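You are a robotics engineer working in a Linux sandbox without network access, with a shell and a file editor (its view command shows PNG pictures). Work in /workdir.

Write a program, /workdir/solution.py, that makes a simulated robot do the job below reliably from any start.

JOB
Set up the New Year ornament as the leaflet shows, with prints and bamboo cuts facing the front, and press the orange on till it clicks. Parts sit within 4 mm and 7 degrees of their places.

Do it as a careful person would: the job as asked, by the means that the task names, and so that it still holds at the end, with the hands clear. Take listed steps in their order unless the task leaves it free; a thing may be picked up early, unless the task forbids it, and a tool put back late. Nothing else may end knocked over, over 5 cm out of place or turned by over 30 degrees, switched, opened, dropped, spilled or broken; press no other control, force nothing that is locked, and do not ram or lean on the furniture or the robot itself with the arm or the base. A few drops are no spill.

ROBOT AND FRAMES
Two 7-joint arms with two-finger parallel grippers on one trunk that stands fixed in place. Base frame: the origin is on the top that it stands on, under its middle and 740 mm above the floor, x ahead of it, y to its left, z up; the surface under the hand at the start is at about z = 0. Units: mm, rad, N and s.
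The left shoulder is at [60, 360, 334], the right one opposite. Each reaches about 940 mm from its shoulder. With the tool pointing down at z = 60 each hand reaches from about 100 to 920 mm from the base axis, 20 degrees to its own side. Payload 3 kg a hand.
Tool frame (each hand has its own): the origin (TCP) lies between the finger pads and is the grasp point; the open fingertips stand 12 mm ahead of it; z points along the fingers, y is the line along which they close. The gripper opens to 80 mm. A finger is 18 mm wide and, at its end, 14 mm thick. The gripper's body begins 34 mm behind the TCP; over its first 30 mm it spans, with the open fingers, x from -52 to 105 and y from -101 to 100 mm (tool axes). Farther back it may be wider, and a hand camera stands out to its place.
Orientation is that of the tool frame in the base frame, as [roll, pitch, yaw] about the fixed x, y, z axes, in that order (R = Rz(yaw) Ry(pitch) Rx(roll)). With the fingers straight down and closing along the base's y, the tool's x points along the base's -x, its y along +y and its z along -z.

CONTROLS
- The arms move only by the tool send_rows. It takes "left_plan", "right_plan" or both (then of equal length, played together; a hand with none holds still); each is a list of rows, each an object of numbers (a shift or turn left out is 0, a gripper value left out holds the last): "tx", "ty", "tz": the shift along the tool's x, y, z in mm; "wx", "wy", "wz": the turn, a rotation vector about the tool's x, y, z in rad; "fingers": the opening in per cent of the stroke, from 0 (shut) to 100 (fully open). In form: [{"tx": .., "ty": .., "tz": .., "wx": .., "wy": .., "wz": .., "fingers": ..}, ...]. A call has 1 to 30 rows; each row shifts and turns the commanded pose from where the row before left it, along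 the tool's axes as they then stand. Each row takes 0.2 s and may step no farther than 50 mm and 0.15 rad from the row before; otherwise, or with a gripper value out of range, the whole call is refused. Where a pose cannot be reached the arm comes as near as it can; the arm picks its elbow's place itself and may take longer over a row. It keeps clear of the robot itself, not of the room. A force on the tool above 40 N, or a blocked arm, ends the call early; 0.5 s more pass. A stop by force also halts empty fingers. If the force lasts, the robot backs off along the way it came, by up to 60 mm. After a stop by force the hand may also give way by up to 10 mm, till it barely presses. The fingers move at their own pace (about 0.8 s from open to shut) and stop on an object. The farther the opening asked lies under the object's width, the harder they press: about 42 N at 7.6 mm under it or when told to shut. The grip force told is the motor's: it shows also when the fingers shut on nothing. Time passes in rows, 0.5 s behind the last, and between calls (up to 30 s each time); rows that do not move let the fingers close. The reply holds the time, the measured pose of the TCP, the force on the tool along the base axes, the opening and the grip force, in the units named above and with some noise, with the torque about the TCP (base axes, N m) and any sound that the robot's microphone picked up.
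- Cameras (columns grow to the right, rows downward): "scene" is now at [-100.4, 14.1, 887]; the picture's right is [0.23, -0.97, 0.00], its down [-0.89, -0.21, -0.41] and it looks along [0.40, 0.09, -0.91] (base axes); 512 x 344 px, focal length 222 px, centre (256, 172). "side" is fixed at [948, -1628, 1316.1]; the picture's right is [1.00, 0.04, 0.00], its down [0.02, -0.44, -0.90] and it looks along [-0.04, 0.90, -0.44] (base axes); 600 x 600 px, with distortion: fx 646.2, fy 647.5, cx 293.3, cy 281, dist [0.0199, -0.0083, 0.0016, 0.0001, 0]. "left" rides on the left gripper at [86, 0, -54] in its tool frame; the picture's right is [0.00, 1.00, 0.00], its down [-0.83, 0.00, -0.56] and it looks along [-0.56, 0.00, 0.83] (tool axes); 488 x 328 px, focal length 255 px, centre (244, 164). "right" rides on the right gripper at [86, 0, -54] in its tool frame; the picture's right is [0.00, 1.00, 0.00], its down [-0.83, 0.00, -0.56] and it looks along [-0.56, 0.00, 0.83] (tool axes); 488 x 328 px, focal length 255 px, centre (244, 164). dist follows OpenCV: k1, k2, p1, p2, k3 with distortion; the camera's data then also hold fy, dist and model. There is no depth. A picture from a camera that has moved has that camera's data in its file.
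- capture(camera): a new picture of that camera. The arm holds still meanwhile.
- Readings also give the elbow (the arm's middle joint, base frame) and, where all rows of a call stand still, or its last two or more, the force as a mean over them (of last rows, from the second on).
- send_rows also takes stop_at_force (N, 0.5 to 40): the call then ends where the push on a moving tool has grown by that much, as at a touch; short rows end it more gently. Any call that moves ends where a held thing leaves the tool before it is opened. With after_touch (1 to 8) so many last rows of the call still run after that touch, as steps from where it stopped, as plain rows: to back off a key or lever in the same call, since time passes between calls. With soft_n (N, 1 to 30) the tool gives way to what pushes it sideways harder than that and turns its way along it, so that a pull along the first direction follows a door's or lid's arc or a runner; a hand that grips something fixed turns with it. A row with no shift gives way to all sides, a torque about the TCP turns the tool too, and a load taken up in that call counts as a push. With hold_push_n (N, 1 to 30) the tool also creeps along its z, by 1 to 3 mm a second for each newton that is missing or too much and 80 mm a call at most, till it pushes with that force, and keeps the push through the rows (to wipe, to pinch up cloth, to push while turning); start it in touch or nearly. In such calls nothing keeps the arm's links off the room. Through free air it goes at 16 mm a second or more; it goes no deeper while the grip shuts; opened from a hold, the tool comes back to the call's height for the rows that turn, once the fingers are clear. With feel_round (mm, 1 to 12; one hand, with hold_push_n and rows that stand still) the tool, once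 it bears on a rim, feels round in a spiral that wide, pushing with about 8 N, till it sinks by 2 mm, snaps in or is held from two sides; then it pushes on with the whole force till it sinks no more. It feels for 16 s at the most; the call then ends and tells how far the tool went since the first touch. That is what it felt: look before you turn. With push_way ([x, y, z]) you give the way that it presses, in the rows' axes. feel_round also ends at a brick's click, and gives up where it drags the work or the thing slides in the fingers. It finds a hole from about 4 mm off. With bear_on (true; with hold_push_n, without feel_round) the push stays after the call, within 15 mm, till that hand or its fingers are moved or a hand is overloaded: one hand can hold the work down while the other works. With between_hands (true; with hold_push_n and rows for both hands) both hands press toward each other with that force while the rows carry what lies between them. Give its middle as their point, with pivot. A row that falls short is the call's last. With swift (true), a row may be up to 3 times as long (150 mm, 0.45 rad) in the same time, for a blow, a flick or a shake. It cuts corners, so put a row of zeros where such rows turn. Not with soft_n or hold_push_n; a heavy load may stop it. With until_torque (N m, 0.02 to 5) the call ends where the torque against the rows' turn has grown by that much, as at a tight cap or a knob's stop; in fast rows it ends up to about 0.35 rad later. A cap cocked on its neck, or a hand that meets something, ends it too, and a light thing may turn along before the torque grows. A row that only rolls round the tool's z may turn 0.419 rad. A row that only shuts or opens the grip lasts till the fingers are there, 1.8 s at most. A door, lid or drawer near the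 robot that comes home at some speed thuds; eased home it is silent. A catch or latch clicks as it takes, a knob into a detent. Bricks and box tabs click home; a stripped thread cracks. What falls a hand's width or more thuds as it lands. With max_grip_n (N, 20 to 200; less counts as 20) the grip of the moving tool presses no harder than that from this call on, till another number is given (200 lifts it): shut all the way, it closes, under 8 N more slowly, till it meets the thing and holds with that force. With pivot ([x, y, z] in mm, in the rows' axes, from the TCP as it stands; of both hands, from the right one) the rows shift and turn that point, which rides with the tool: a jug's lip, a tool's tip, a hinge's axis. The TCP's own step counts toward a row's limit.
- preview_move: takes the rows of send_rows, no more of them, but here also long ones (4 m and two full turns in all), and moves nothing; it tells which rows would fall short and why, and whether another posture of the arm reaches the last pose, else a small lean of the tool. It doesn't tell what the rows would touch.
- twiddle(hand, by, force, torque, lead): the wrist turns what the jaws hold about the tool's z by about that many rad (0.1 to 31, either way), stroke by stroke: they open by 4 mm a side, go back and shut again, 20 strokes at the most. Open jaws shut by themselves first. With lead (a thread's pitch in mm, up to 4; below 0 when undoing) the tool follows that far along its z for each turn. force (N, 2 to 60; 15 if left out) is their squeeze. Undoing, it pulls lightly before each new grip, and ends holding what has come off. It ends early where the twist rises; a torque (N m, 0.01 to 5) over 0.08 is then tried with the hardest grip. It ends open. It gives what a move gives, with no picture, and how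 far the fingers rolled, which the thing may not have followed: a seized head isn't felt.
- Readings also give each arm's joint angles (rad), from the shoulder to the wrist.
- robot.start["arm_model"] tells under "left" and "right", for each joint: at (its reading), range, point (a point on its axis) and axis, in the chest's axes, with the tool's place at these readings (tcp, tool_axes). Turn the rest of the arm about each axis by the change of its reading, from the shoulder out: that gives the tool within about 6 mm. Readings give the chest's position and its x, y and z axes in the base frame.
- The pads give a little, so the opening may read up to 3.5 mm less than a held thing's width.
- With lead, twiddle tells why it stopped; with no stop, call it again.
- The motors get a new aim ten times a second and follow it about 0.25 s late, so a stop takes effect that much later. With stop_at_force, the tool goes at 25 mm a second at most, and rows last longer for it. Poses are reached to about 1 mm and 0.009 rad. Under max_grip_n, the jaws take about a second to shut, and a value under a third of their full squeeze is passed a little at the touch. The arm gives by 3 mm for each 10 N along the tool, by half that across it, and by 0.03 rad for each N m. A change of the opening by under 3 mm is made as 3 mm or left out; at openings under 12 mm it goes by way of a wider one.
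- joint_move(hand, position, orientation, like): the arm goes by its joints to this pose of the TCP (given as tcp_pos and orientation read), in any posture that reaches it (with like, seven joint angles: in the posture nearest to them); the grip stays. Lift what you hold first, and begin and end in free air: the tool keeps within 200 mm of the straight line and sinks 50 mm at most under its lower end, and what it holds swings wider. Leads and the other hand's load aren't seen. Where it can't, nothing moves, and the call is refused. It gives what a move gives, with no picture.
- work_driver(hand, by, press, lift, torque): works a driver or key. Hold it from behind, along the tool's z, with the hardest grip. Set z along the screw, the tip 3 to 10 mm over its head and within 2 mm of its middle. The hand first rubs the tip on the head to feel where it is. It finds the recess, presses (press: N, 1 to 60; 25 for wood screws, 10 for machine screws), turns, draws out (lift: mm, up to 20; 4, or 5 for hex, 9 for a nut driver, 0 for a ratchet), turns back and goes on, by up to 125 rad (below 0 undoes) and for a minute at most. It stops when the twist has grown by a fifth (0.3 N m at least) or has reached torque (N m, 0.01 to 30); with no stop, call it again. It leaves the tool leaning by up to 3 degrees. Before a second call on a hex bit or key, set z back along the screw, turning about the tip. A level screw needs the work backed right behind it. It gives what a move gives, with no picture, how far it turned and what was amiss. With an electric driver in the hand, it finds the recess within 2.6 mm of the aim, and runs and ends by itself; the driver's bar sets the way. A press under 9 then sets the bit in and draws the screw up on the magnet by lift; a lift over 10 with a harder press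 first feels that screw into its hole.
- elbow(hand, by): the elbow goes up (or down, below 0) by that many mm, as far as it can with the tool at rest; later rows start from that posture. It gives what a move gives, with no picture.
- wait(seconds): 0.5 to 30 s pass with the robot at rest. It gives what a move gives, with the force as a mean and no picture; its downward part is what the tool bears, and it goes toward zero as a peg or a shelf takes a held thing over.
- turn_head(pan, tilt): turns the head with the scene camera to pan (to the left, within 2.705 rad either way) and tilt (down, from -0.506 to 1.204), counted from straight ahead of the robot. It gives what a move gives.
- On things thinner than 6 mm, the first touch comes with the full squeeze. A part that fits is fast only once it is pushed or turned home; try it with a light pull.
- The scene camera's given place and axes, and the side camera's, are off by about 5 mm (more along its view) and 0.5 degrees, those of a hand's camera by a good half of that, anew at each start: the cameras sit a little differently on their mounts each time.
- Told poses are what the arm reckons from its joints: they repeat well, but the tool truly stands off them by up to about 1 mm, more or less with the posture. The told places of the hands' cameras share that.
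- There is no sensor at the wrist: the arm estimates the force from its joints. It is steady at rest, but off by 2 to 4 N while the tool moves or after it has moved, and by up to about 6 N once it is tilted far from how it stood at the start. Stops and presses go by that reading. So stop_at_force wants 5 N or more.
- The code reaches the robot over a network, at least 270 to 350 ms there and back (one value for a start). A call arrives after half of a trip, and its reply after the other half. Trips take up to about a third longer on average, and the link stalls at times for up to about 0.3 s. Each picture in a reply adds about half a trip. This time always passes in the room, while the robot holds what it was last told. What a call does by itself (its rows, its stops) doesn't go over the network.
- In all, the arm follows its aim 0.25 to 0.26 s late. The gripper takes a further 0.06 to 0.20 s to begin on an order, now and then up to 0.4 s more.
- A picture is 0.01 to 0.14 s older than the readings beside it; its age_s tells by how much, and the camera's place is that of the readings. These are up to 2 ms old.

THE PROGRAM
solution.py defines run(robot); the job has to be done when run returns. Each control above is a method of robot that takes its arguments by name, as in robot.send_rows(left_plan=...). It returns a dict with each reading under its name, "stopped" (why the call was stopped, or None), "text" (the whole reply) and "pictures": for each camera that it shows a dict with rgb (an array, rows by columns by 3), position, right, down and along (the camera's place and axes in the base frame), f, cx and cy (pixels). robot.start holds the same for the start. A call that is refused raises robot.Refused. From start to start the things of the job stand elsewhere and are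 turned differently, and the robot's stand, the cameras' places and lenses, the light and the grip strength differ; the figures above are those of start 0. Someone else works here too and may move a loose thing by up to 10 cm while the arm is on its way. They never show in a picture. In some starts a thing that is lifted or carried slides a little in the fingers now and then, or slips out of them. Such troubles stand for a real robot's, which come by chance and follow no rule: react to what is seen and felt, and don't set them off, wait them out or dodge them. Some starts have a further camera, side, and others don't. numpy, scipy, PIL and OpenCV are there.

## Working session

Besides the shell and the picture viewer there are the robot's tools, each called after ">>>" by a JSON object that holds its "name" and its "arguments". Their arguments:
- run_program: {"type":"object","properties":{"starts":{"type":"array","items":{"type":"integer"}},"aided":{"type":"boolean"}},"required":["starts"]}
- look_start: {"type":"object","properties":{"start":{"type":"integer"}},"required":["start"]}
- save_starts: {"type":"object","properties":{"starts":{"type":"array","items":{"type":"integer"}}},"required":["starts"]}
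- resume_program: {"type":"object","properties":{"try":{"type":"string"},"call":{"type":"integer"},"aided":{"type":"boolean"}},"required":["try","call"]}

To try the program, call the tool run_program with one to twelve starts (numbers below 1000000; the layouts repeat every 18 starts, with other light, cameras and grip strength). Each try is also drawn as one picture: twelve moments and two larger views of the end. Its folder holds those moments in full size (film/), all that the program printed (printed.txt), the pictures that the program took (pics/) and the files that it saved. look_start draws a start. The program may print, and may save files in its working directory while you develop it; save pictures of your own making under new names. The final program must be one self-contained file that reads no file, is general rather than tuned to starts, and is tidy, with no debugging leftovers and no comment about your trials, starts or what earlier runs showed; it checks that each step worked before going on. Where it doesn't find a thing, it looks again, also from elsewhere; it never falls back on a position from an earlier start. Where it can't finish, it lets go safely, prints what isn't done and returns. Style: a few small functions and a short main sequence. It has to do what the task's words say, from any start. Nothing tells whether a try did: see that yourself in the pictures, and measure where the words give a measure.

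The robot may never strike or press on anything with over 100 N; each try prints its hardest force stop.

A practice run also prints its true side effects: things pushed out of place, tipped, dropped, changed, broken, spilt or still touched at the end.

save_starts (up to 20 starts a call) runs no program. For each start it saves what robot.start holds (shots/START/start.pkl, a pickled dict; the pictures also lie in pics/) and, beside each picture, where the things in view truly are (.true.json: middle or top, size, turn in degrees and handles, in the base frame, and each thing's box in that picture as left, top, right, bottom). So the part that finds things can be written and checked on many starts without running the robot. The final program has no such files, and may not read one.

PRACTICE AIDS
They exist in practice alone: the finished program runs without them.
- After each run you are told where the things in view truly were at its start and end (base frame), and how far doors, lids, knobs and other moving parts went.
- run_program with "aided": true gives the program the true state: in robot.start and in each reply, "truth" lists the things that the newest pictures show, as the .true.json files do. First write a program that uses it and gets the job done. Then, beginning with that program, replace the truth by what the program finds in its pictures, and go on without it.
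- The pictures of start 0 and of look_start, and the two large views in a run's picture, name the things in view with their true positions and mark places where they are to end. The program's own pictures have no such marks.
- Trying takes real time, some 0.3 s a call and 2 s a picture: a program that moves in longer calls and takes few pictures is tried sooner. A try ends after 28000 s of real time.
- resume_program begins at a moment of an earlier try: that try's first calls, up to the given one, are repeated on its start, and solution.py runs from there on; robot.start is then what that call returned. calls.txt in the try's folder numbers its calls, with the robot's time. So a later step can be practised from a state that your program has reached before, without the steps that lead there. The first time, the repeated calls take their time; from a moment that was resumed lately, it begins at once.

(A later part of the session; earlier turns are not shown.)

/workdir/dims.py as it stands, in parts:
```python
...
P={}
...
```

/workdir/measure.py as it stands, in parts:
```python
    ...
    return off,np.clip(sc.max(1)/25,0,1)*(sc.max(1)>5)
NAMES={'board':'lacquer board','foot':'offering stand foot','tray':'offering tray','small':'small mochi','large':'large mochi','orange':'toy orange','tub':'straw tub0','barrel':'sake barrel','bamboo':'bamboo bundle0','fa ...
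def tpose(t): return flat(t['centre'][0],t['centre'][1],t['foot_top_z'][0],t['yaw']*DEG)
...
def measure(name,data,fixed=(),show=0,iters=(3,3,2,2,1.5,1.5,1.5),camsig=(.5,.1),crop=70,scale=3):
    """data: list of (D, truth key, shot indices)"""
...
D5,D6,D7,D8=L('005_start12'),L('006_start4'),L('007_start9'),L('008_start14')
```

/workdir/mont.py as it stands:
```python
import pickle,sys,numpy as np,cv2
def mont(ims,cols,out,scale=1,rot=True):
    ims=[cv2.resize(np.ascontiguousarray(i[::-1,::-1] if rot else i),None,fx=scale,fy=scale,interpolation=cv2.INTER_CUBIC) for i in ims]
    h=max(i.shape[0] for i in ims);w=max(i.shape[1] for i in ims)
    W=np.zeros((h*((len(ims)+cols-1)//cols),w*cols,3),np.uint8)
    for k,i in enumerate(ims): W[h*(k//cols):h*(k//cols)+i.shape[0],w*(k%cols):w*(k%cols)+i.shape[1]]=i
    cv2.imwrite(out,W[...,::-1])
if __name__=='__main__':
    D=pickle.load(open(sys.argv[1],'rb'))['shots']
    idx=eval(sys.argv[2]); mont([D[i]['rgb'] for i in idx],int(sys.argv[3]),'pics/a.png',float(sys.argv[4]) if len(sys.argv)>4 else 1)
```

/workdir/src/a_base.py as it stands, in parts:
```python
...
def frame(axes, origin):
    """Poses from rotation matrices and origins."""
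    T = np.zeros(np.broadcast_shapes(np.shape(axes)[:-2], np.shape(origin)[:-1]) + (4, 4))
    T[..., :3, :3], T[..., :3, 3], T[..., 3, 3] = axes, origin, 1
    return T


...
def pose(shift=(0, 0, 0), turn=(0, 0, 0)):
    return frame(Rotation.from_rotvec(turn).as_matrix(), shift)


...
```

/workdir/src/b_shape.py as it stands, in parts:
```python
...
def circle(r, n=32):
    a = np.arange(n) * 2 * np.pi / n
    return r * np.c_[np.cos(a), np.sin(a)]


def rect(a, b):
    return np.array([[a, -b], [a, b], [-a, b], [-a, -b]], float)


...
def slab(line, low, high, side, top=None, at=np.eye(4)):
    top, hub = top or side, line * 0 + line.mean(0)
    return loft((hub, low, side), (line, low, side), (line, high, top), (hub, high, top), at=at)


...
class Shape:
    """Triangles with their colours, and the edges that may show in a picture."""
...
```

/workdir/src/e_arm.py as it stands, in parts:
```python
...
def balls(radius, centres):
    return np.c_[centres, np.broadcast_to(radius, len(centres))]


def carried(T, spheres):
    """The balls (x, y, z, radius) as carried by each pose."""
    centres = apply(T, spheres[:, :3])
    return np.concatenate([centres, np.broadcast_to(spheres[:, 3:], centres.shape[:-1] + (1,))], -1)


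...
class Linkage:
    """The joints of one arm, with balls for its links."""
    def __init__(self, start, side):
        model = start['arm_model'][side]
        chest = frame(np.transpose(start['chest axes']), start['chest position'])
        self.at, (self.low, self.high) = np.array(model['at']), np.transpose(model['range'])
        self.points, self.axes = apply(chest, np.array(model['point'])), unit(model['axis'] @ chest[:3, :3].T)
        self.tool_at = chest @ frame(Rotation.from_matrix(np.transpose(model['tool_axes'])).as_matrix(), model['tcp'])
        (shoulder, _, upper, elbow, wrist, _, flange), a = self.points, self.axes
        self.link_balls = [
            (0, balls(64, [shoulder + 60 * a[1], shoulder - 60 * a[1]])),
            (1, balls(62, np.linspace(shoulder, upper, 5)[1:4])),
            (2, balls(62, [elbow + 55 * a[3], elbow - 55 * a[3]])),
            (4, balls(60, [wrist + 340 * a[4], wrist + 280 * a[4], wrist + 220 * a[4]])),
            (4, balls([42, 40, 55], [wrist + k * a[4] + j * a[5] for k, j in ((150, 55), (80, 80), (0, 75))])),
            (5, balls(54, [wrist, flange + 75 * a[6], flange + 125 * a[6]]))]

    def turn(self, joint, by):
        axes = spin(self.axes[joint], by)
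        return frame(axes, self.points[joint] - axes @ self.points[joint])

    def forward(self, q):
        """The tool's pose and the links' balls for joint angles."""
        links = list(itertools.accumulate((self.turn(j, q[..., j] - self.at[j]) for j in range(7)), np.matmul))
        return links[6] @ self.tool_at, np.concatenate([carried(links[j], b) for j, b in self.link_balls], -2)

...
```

>>> {"name": "run_program", "arguments": {"starts": [0], "aided": true}}

```text
start 0: the program ran to its end; ended at 6 s after 1 calls; force stops 0; side effects: none; picture: runs/013_start0/film.png
truly, at the start (base frame, mm): lacquer board middle [237.0, 103.0, 16.0], turned 134.0 degrees; offering stand foot middle [373.0, 465.0, 22.0], turned -117.0 degrees; offering tray middle [219.0, 346.0, 15.0], turned 119.0 degrees; large mochi middle [464.0, 295.0, 17.0], turned -24.0 degrees; straw tub middle [586.0, -82.0, 17.0], turned -31.0 degrees; bamboo bundle middle [274.0, -147.0, 50.0], turned -79.0 degrees; straw tub middle [298.0, -339.0, 17.0], turned -119.0 degrees; bamboo bundle middle [233.0, -220.0, 50.0], turned -162.0 degrees; sake barrel middle [577.0, -204.0, 18.0], turned 145.0 degrees; gold screen middle [486.0, -228.0, 71.0], turned -87.0 degrees; red fan middle [423.0, -181.0, 61.0], turned -87.0 degrees; greeting plaque middle [429.0, -291.0, 41.0], turned -87.0 degrees; toy orange middle [440.0, 376.0, 12.0], turned -154.0 degrees; leaflet middle [677.0, 204.0, 133.0], turned -102.0 degrees; ornament holder middle [456.0, -230.0, 14.0], turned -87.0 degrees
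truly, at the end (base frame, mm): lacquer board middle [237.0, 103.0, 16.0], turned 134.0 degrees; offering stand foot middle [373.0, 465.0, 22.0], turned -117.0 degrees; offering tray middle [219.0, 346.0, 15.0], turned 119.0 degrees; large mochi middle [464.0, 295.0, 17.0], turned -24.0 degrees; straw tub middle [586.0, -82.0, 17.0], turned -31.0 degrees; bamboo bundle middle [274.0, -147.0, 50.0], turned -79.0 degrees; straw tub middle [298.0, -339.0, 17.0], turned -119.0 degrees; bamboo bundle middle [233.0, -220.0, 50.0], turned -162.0 degrees; sake barrel middle [577.0, -204.0, 18.0], turned 145.0 degrees; gold screen middle [486.0, -228.0, 71.0], turned -87.0 degrees; red fan middle [423.0, -181.0, 61.0], turned -87.0 degrees; greeting plaque middle [429.0, -291.0, 41.0], turned -87.0 degrees; toy orange middle [440.0, 376.0, 12.0], turned -154.0 degrees; ornament holder middle [456.0, -230.0, 14.0], turned -87.0 degrees
clock: 5.6
left_tcp_pos: [315.9, 716.4, 477.3]
left_orientation: [2.88, 0.122, 0.954]
left_wrist_force: [3.1, -0.9, -1.6]
left_torque: [0.14, 0.32, -0.07]
left_gripper_width: 79.9
left_finger_force: 0.1
left_joint angles: [-1.211, -0.295, 0.126, 2.0, 0.279, 1.593, -3.281]
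left_elbow: [64.9, 343.0, 660.0]
right_tcp_pos: [565.8, -348.3, 261.0]
right_orientation: [3.141, 0.0, 3.141]
right_wrist_force: [-0.5, 0.0, -0.2]
right_torque: [-0.03, -0.07, -0.02]
right_gripper_width: 79.9
right_finger_force: 0.0
right_joint angles: [0.014, -0.035, 0.009, 2.306, 0.0, 0.871, 0.023]
right_elbow: [131.0, -357.9, 653.1]
chest position: [0.1, 0.1, 333.9]
chest axes: [[1.0, 0.0001, 0.0], [-0.0001, 1.0, 0.0], [0.0, 0.0, 1.0]]
head pan, tilt: [0.232, 1.147]
[ 0.12   0.082  0.077  1.939 -0.007  1.121  0.199] [-1.3 -0.3  0.2  2.   0.3  1.6 -3.3]
```

```bash
cd /workdir && ls runs/013_start0/film; cat runs/013_start0/calls.txt; python -c "
import cv2;print(cv2.imread('runs/013_start0/film.png').shape)"
```

```text
00_0s.png
01_0s.png
02_0s.png
03_6s.png
04_6s.png
05_6s.png
06_6s.png
07_6s.png
08_6s.png
09_6s.png
10_6s.png
11_6s.png
1 5.6 s joint_move
(1000, 1280, 3)
```

```bash
cd /workdir && cat > t2.py <<'E'
import pickle,time
for f in 'a_base','e_arm': exec(open(f'src/{f}.py').read())
from mont import mont
ims=[]
def draw(pic,B,scale=2,crop=None):
    im=cv2.resize(pic['rgb'],None,fx=scale,fy=scale,interpolation=cv2.INTER_CUBIC)
    C=frame(np.array([pic['right'],pic['down'],pic['along']]).T,pic['position']) if 'R' not in pic else frame(pic['R'],pic['P'])
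    for b in carried(inv(C),B):
        if b[2]>60: cv2.circle(im,(int((b[0]/b[2]*pic['f']+pic['cx'])*scale),int((b[1]/b[2]*pic['f']+pic['cy'])*scale)),int(b[3]/b[2]*pic['f']*scale),(0,200,255),1,cv2.LINE_AA)
    return im
for s,c,cr in((0,'side',(0,150,300,480)),(0,'scene',(0,0,512,344)),(4,'side',(0,0,600,600)),(4,'scene',(100,0,512,344))):
    st=pickle.load(open(f'shots/{s}/start.pkl','rb')); B=[]
    for side in('left','right'):
        L=Linkage(st,side); T,b=L.forward(np.array(st[side+'_joint angles'])); B+=[b,carried(T,ROUGH_HAND),balls(70,[L.points[0]*[1,1,k] for k in(0,.3,.6)])]
    B.append(balls(50,[[0,0,0],[0,0,100]]))
    im=draw(st['pictures'][c],np.vstack(B),3); im=im[cr[1]*3:cr[3]*3,cr[0]*3:cr[2]*3]; k=min(900/im.shape[1],750/im.shape[0]); ims.append(cv2.resize(im,None,fx=k,fy=k,interpolation=cv2.INTER_AREA))
mont(ims,2,'pics/a.png',1,False)
D=pickle.load(open('runs/008_start14/ex1.pkl','rb'))['shots']; D6=pickle.load(open('runs/006_start4/ex1.pkl','rb'))['shots']
mont([D[i]['rgb'] for i in(10,11,12,13)]+[D6[i]['rgb'] for i in(0,1,30,36,26)],3,'pics/b.png',1.2)
E
python t2.py
```

```text
(no output)
```

View /workdir/pics/a.png

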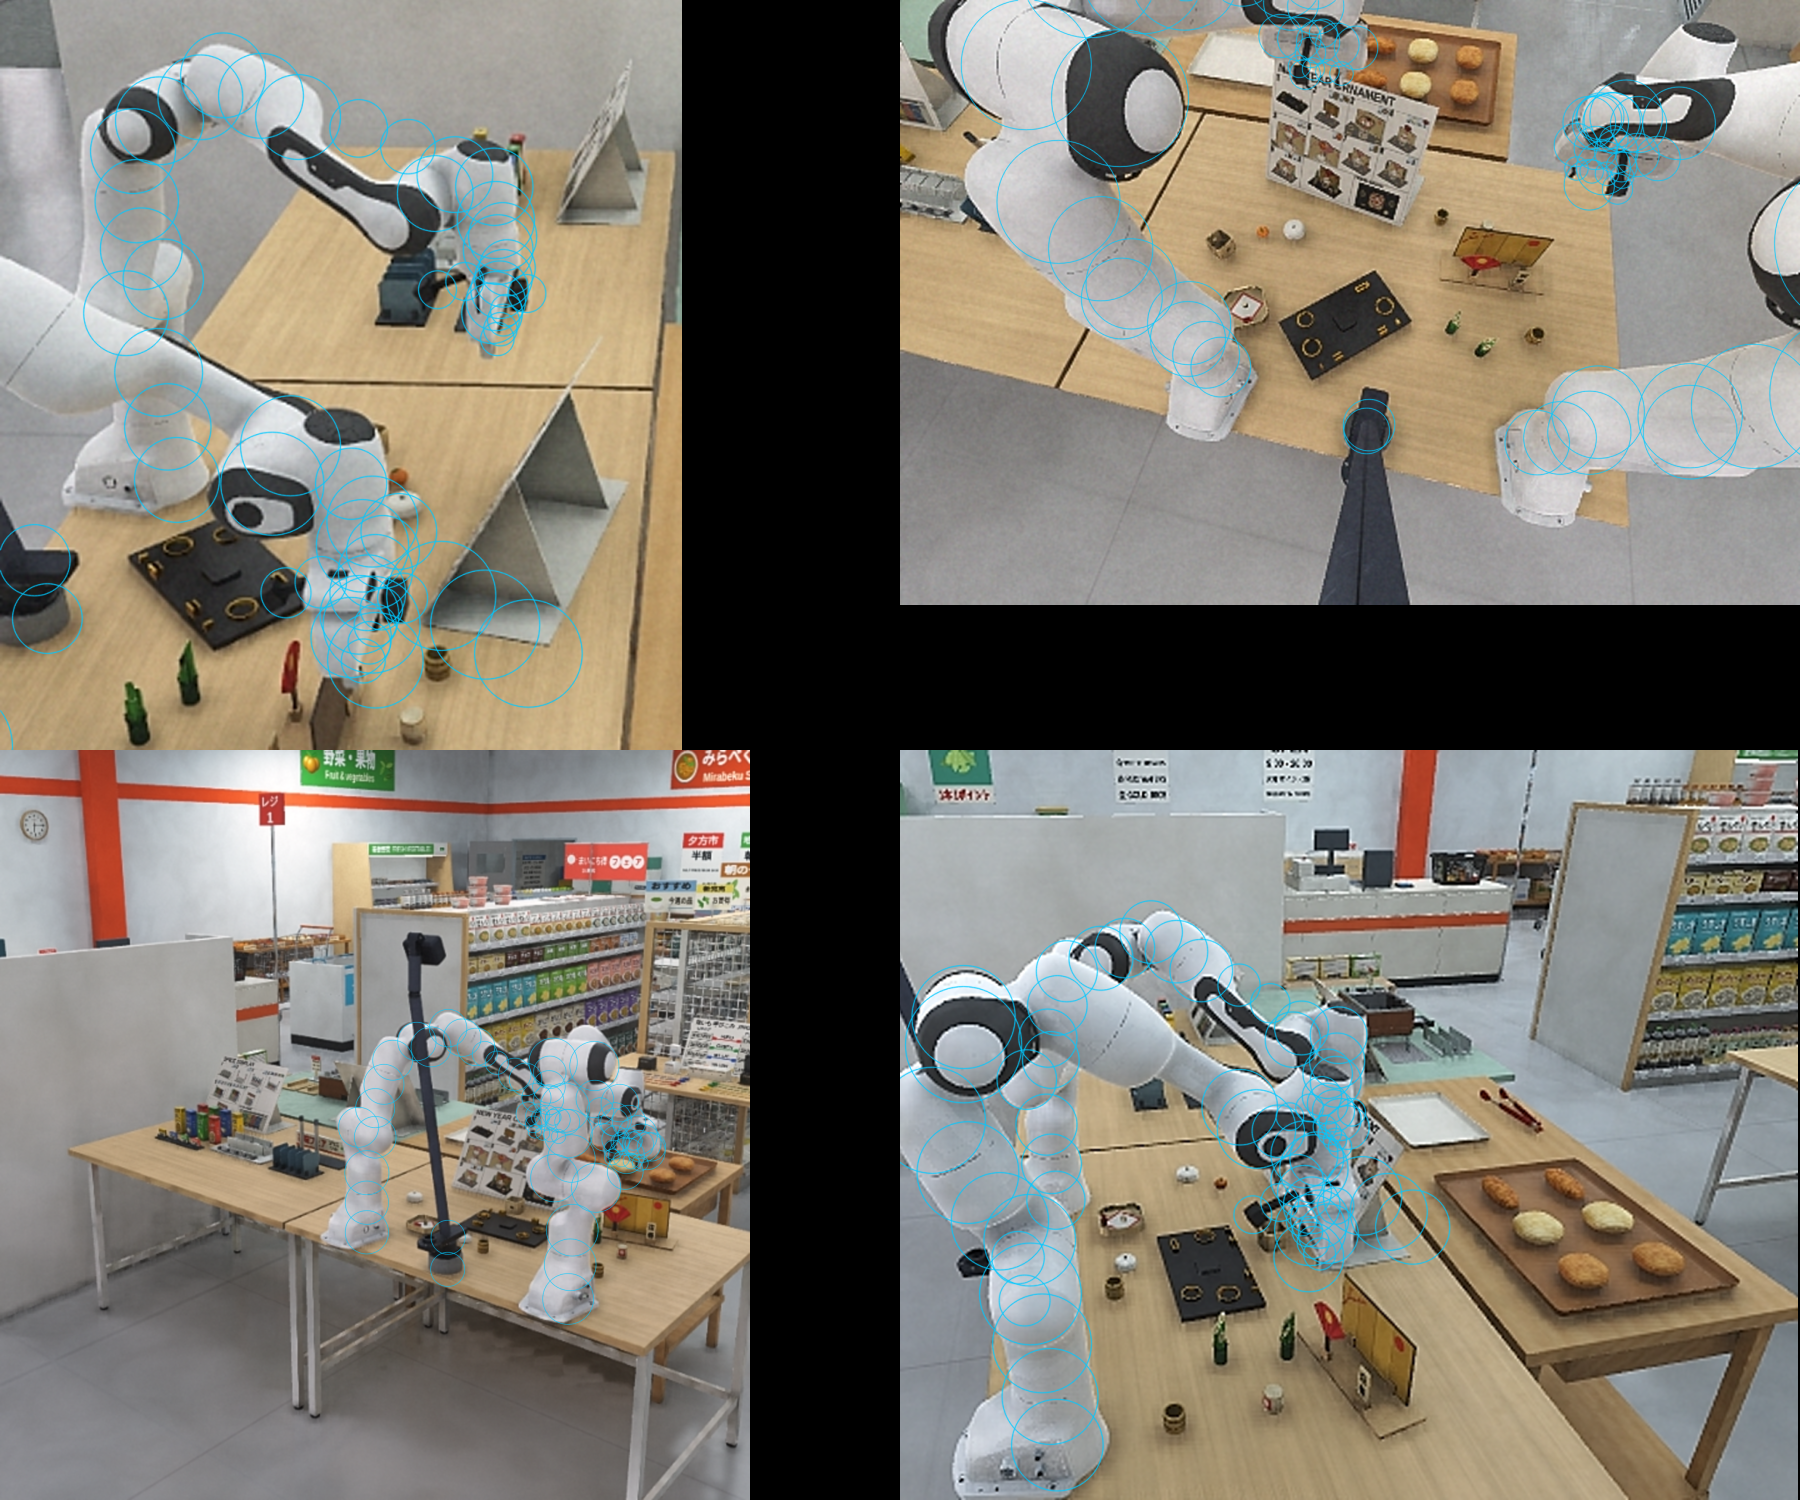

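View /workdir/pics/b.png

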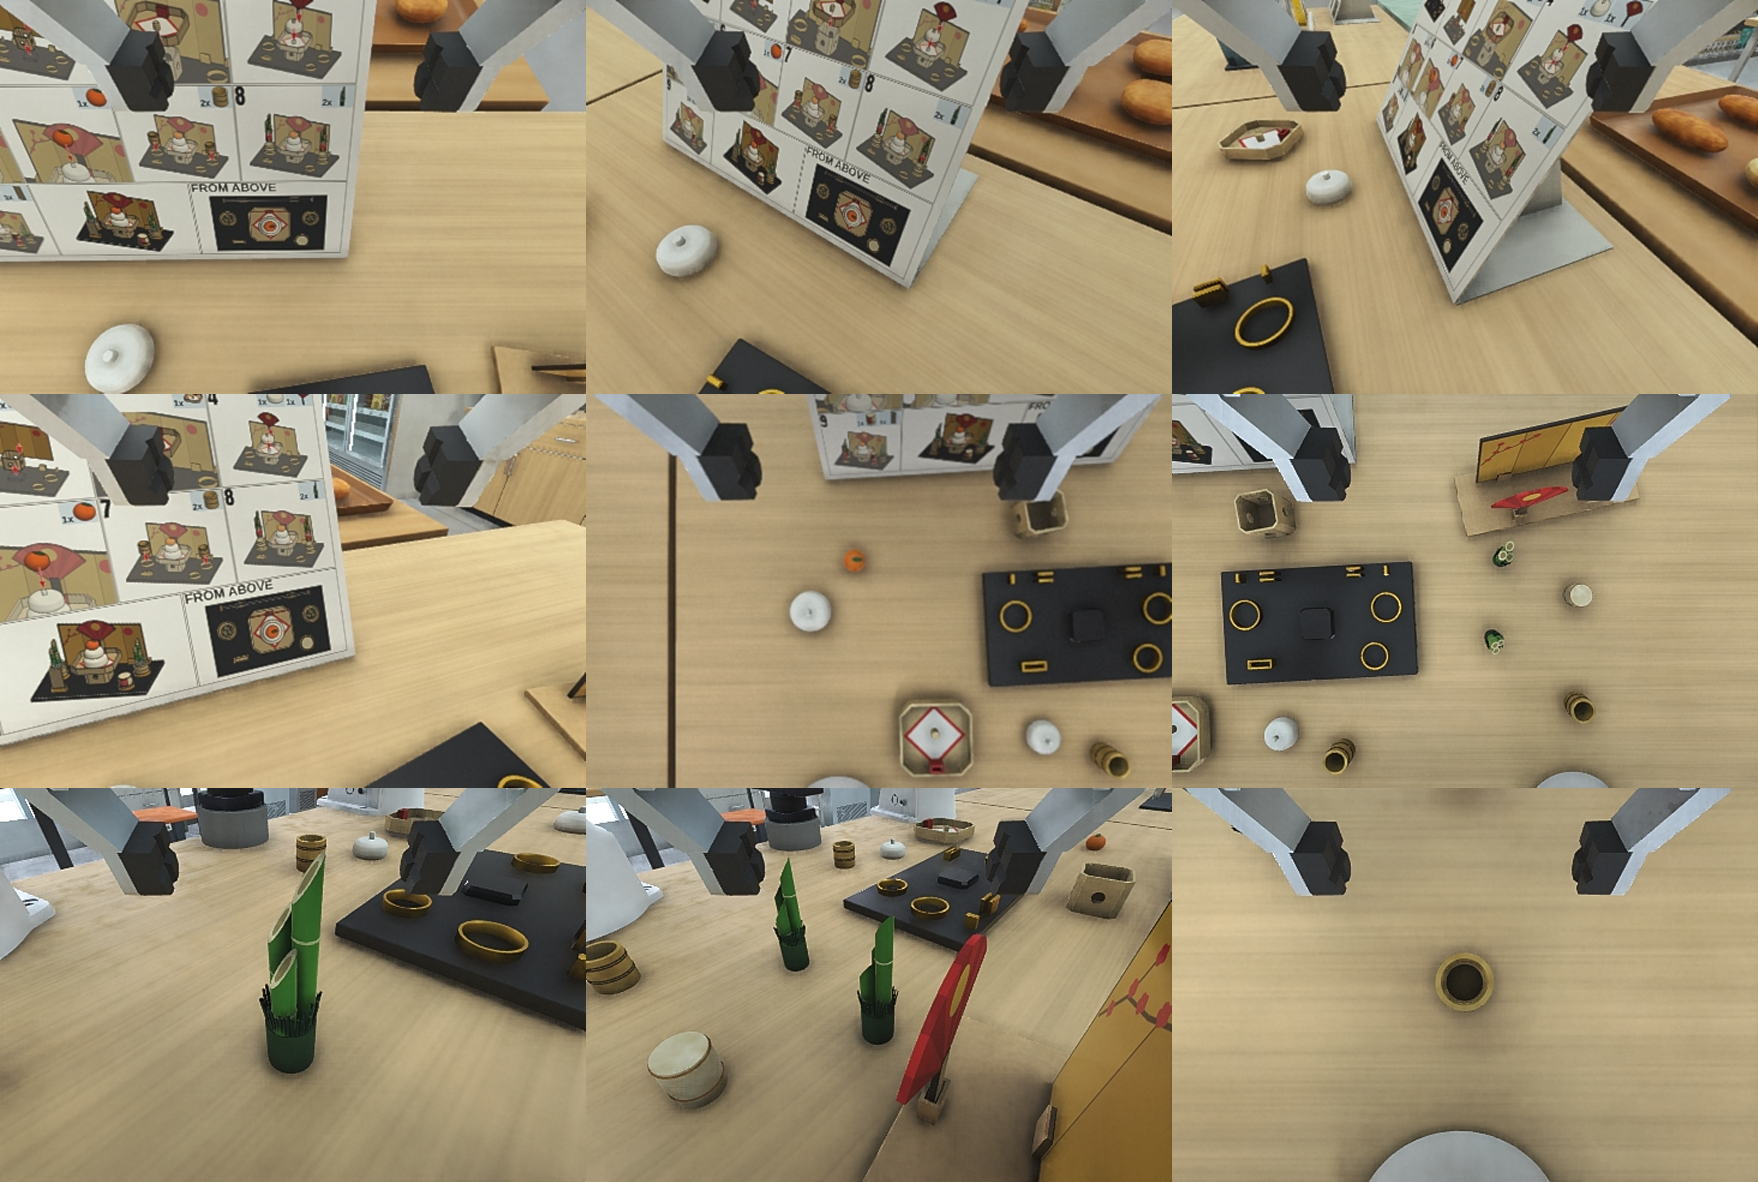

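```bash
cd /workdir && python - <<'E'
import pickle,numpy as np
np.set_printoptions(precision=3,suppress=True,linewidth=150)
for s in (0,4):
    st=pickle.load(open(f'shots/{s}/start.pkl','rb'))
    for k in('at','range','axis'): print(k,np.array(st['arm_model']['right'][k]).T)
s=open('src/e_arm.py').read()
a=s.index("        (shoulder, _, upper, elbow, wrist, _, flange), a"); b=s.index("    def turn(")
s=s[:a]+'''        (shoulder, _, upper, elbow, wrist, _, flange), a = self.points, self.axes
        back, up = a[4] * np.sign(a[4] @ (elbow - wrist)), -self.tool_at[:3, 2]
        inward = -a[5] * np.sign(shoulder[1])
        self.link_balls = [
            (0, balls(66, [shoulder + 60 * a[1], shoulder - 60 * a[1]])),
            (1, balls(62, np.linspace(shoulder, upper, 5)[1:4])),
            (2, balls(66, [elbow + 50 * a[3], elbow - 50 * a[3]])),
            (4, balls(60, [wrist + 340 * back, wrist + 280 * back, wrist + 220 * back])),
            (4, balls([42, 42, 55], [wrist + k * back + j * inward for k, j in ((150, 60), (80, 85), (0, 70))])),
            (5, balls(54, [wrist, flange + 75 * up, flange + 140 * up]))]

'''+s[b:]
open('src/e_arm.py','w').write(s)
E
python t2.py
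cat >> dims.py <<'E'
P['leaflet']=dict(w=210,y0=-96,y1=28,h=263,d=96,z0=3)
def leaflet(p):
    L=np.hypot(p['y1']-p['y0'],p['h']-p['z0']); a=np.arctan2(p['h']-p['z0'],p['y1']-p['y0']); W=(190,190,188)
    return Shape(slab(rect(p['w'],L/2)+[0,L/2],-1.5,0,W,at=pose((0,p['y0'],p['z0']),(a,0,0))),slab(rect(p['w'],(p['d']-p['y0'])/2)+[0,(p['d']+p['y0'])/2],0,1.5,(140,140,135)))
E
sed -i "s/'holder':'ornament holder'}/'holder':'ornament holder','leaflet':'leaflet'}/" measure.py
cat > m2.py <<'E'
from measure import *
o=measure('leaflet',[(D8,'leaflet',[10,11,12,13]),(D6,'leaflet',[1,37,33])],fixed=('h',),show=6,crop=330,scale=1,iters=(15,12,8,6,4,3,3,2,2))
mont(o,3,'pics/b.png',.8,False)
E
python m2.py
```

```text
at [ 0.015 -0.035  0.008  2.306  0.     0.871  0.022]
range [[-2.862 -1.728 -2.862  0.105 -2.862 -0.576 -3.648]
 [ 2.862  1.728  2.862  3.037  2.862  3.124  2.077]]
axis [[ 0.    -0.015 -0.035 -0.023  0.764 -0.023 -0.001]
 [ 0.     1.    -0.001  1.     0.018  1.    -0.   ]
 [ 1.     0.     0.999 -0.    -0.644 -0.    -1.   ]]
at [ 0.029 -0.355  0.081  2.605  0.036  0.891  0.083]
range [[-2.862 -1.728 -2.862  0.105 -2.862 -0.576 -3.648]
 [ 2.862  1.728  2.862  3.037  2.862  3.124  2.077]]
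axis [[ 0.    -0.029 -0.348 -0.105  0.775 -0.083  0.   ]
 [ 0.     1.    -0.01   0.994  0.064  0.997 -0.   ]
 [ 1.     0.     0.938 -0.028 -0.629 -0.    -1.   ]]
leaflet mad 0.34 w=211.99(0.5) y0=-90.60(0.7) y1=41.03(0.9) d=95.97(1.4) z0=-11.29(0.2) [ 1.25  0.65 -0.02 -1.    1.57  0.03]
```

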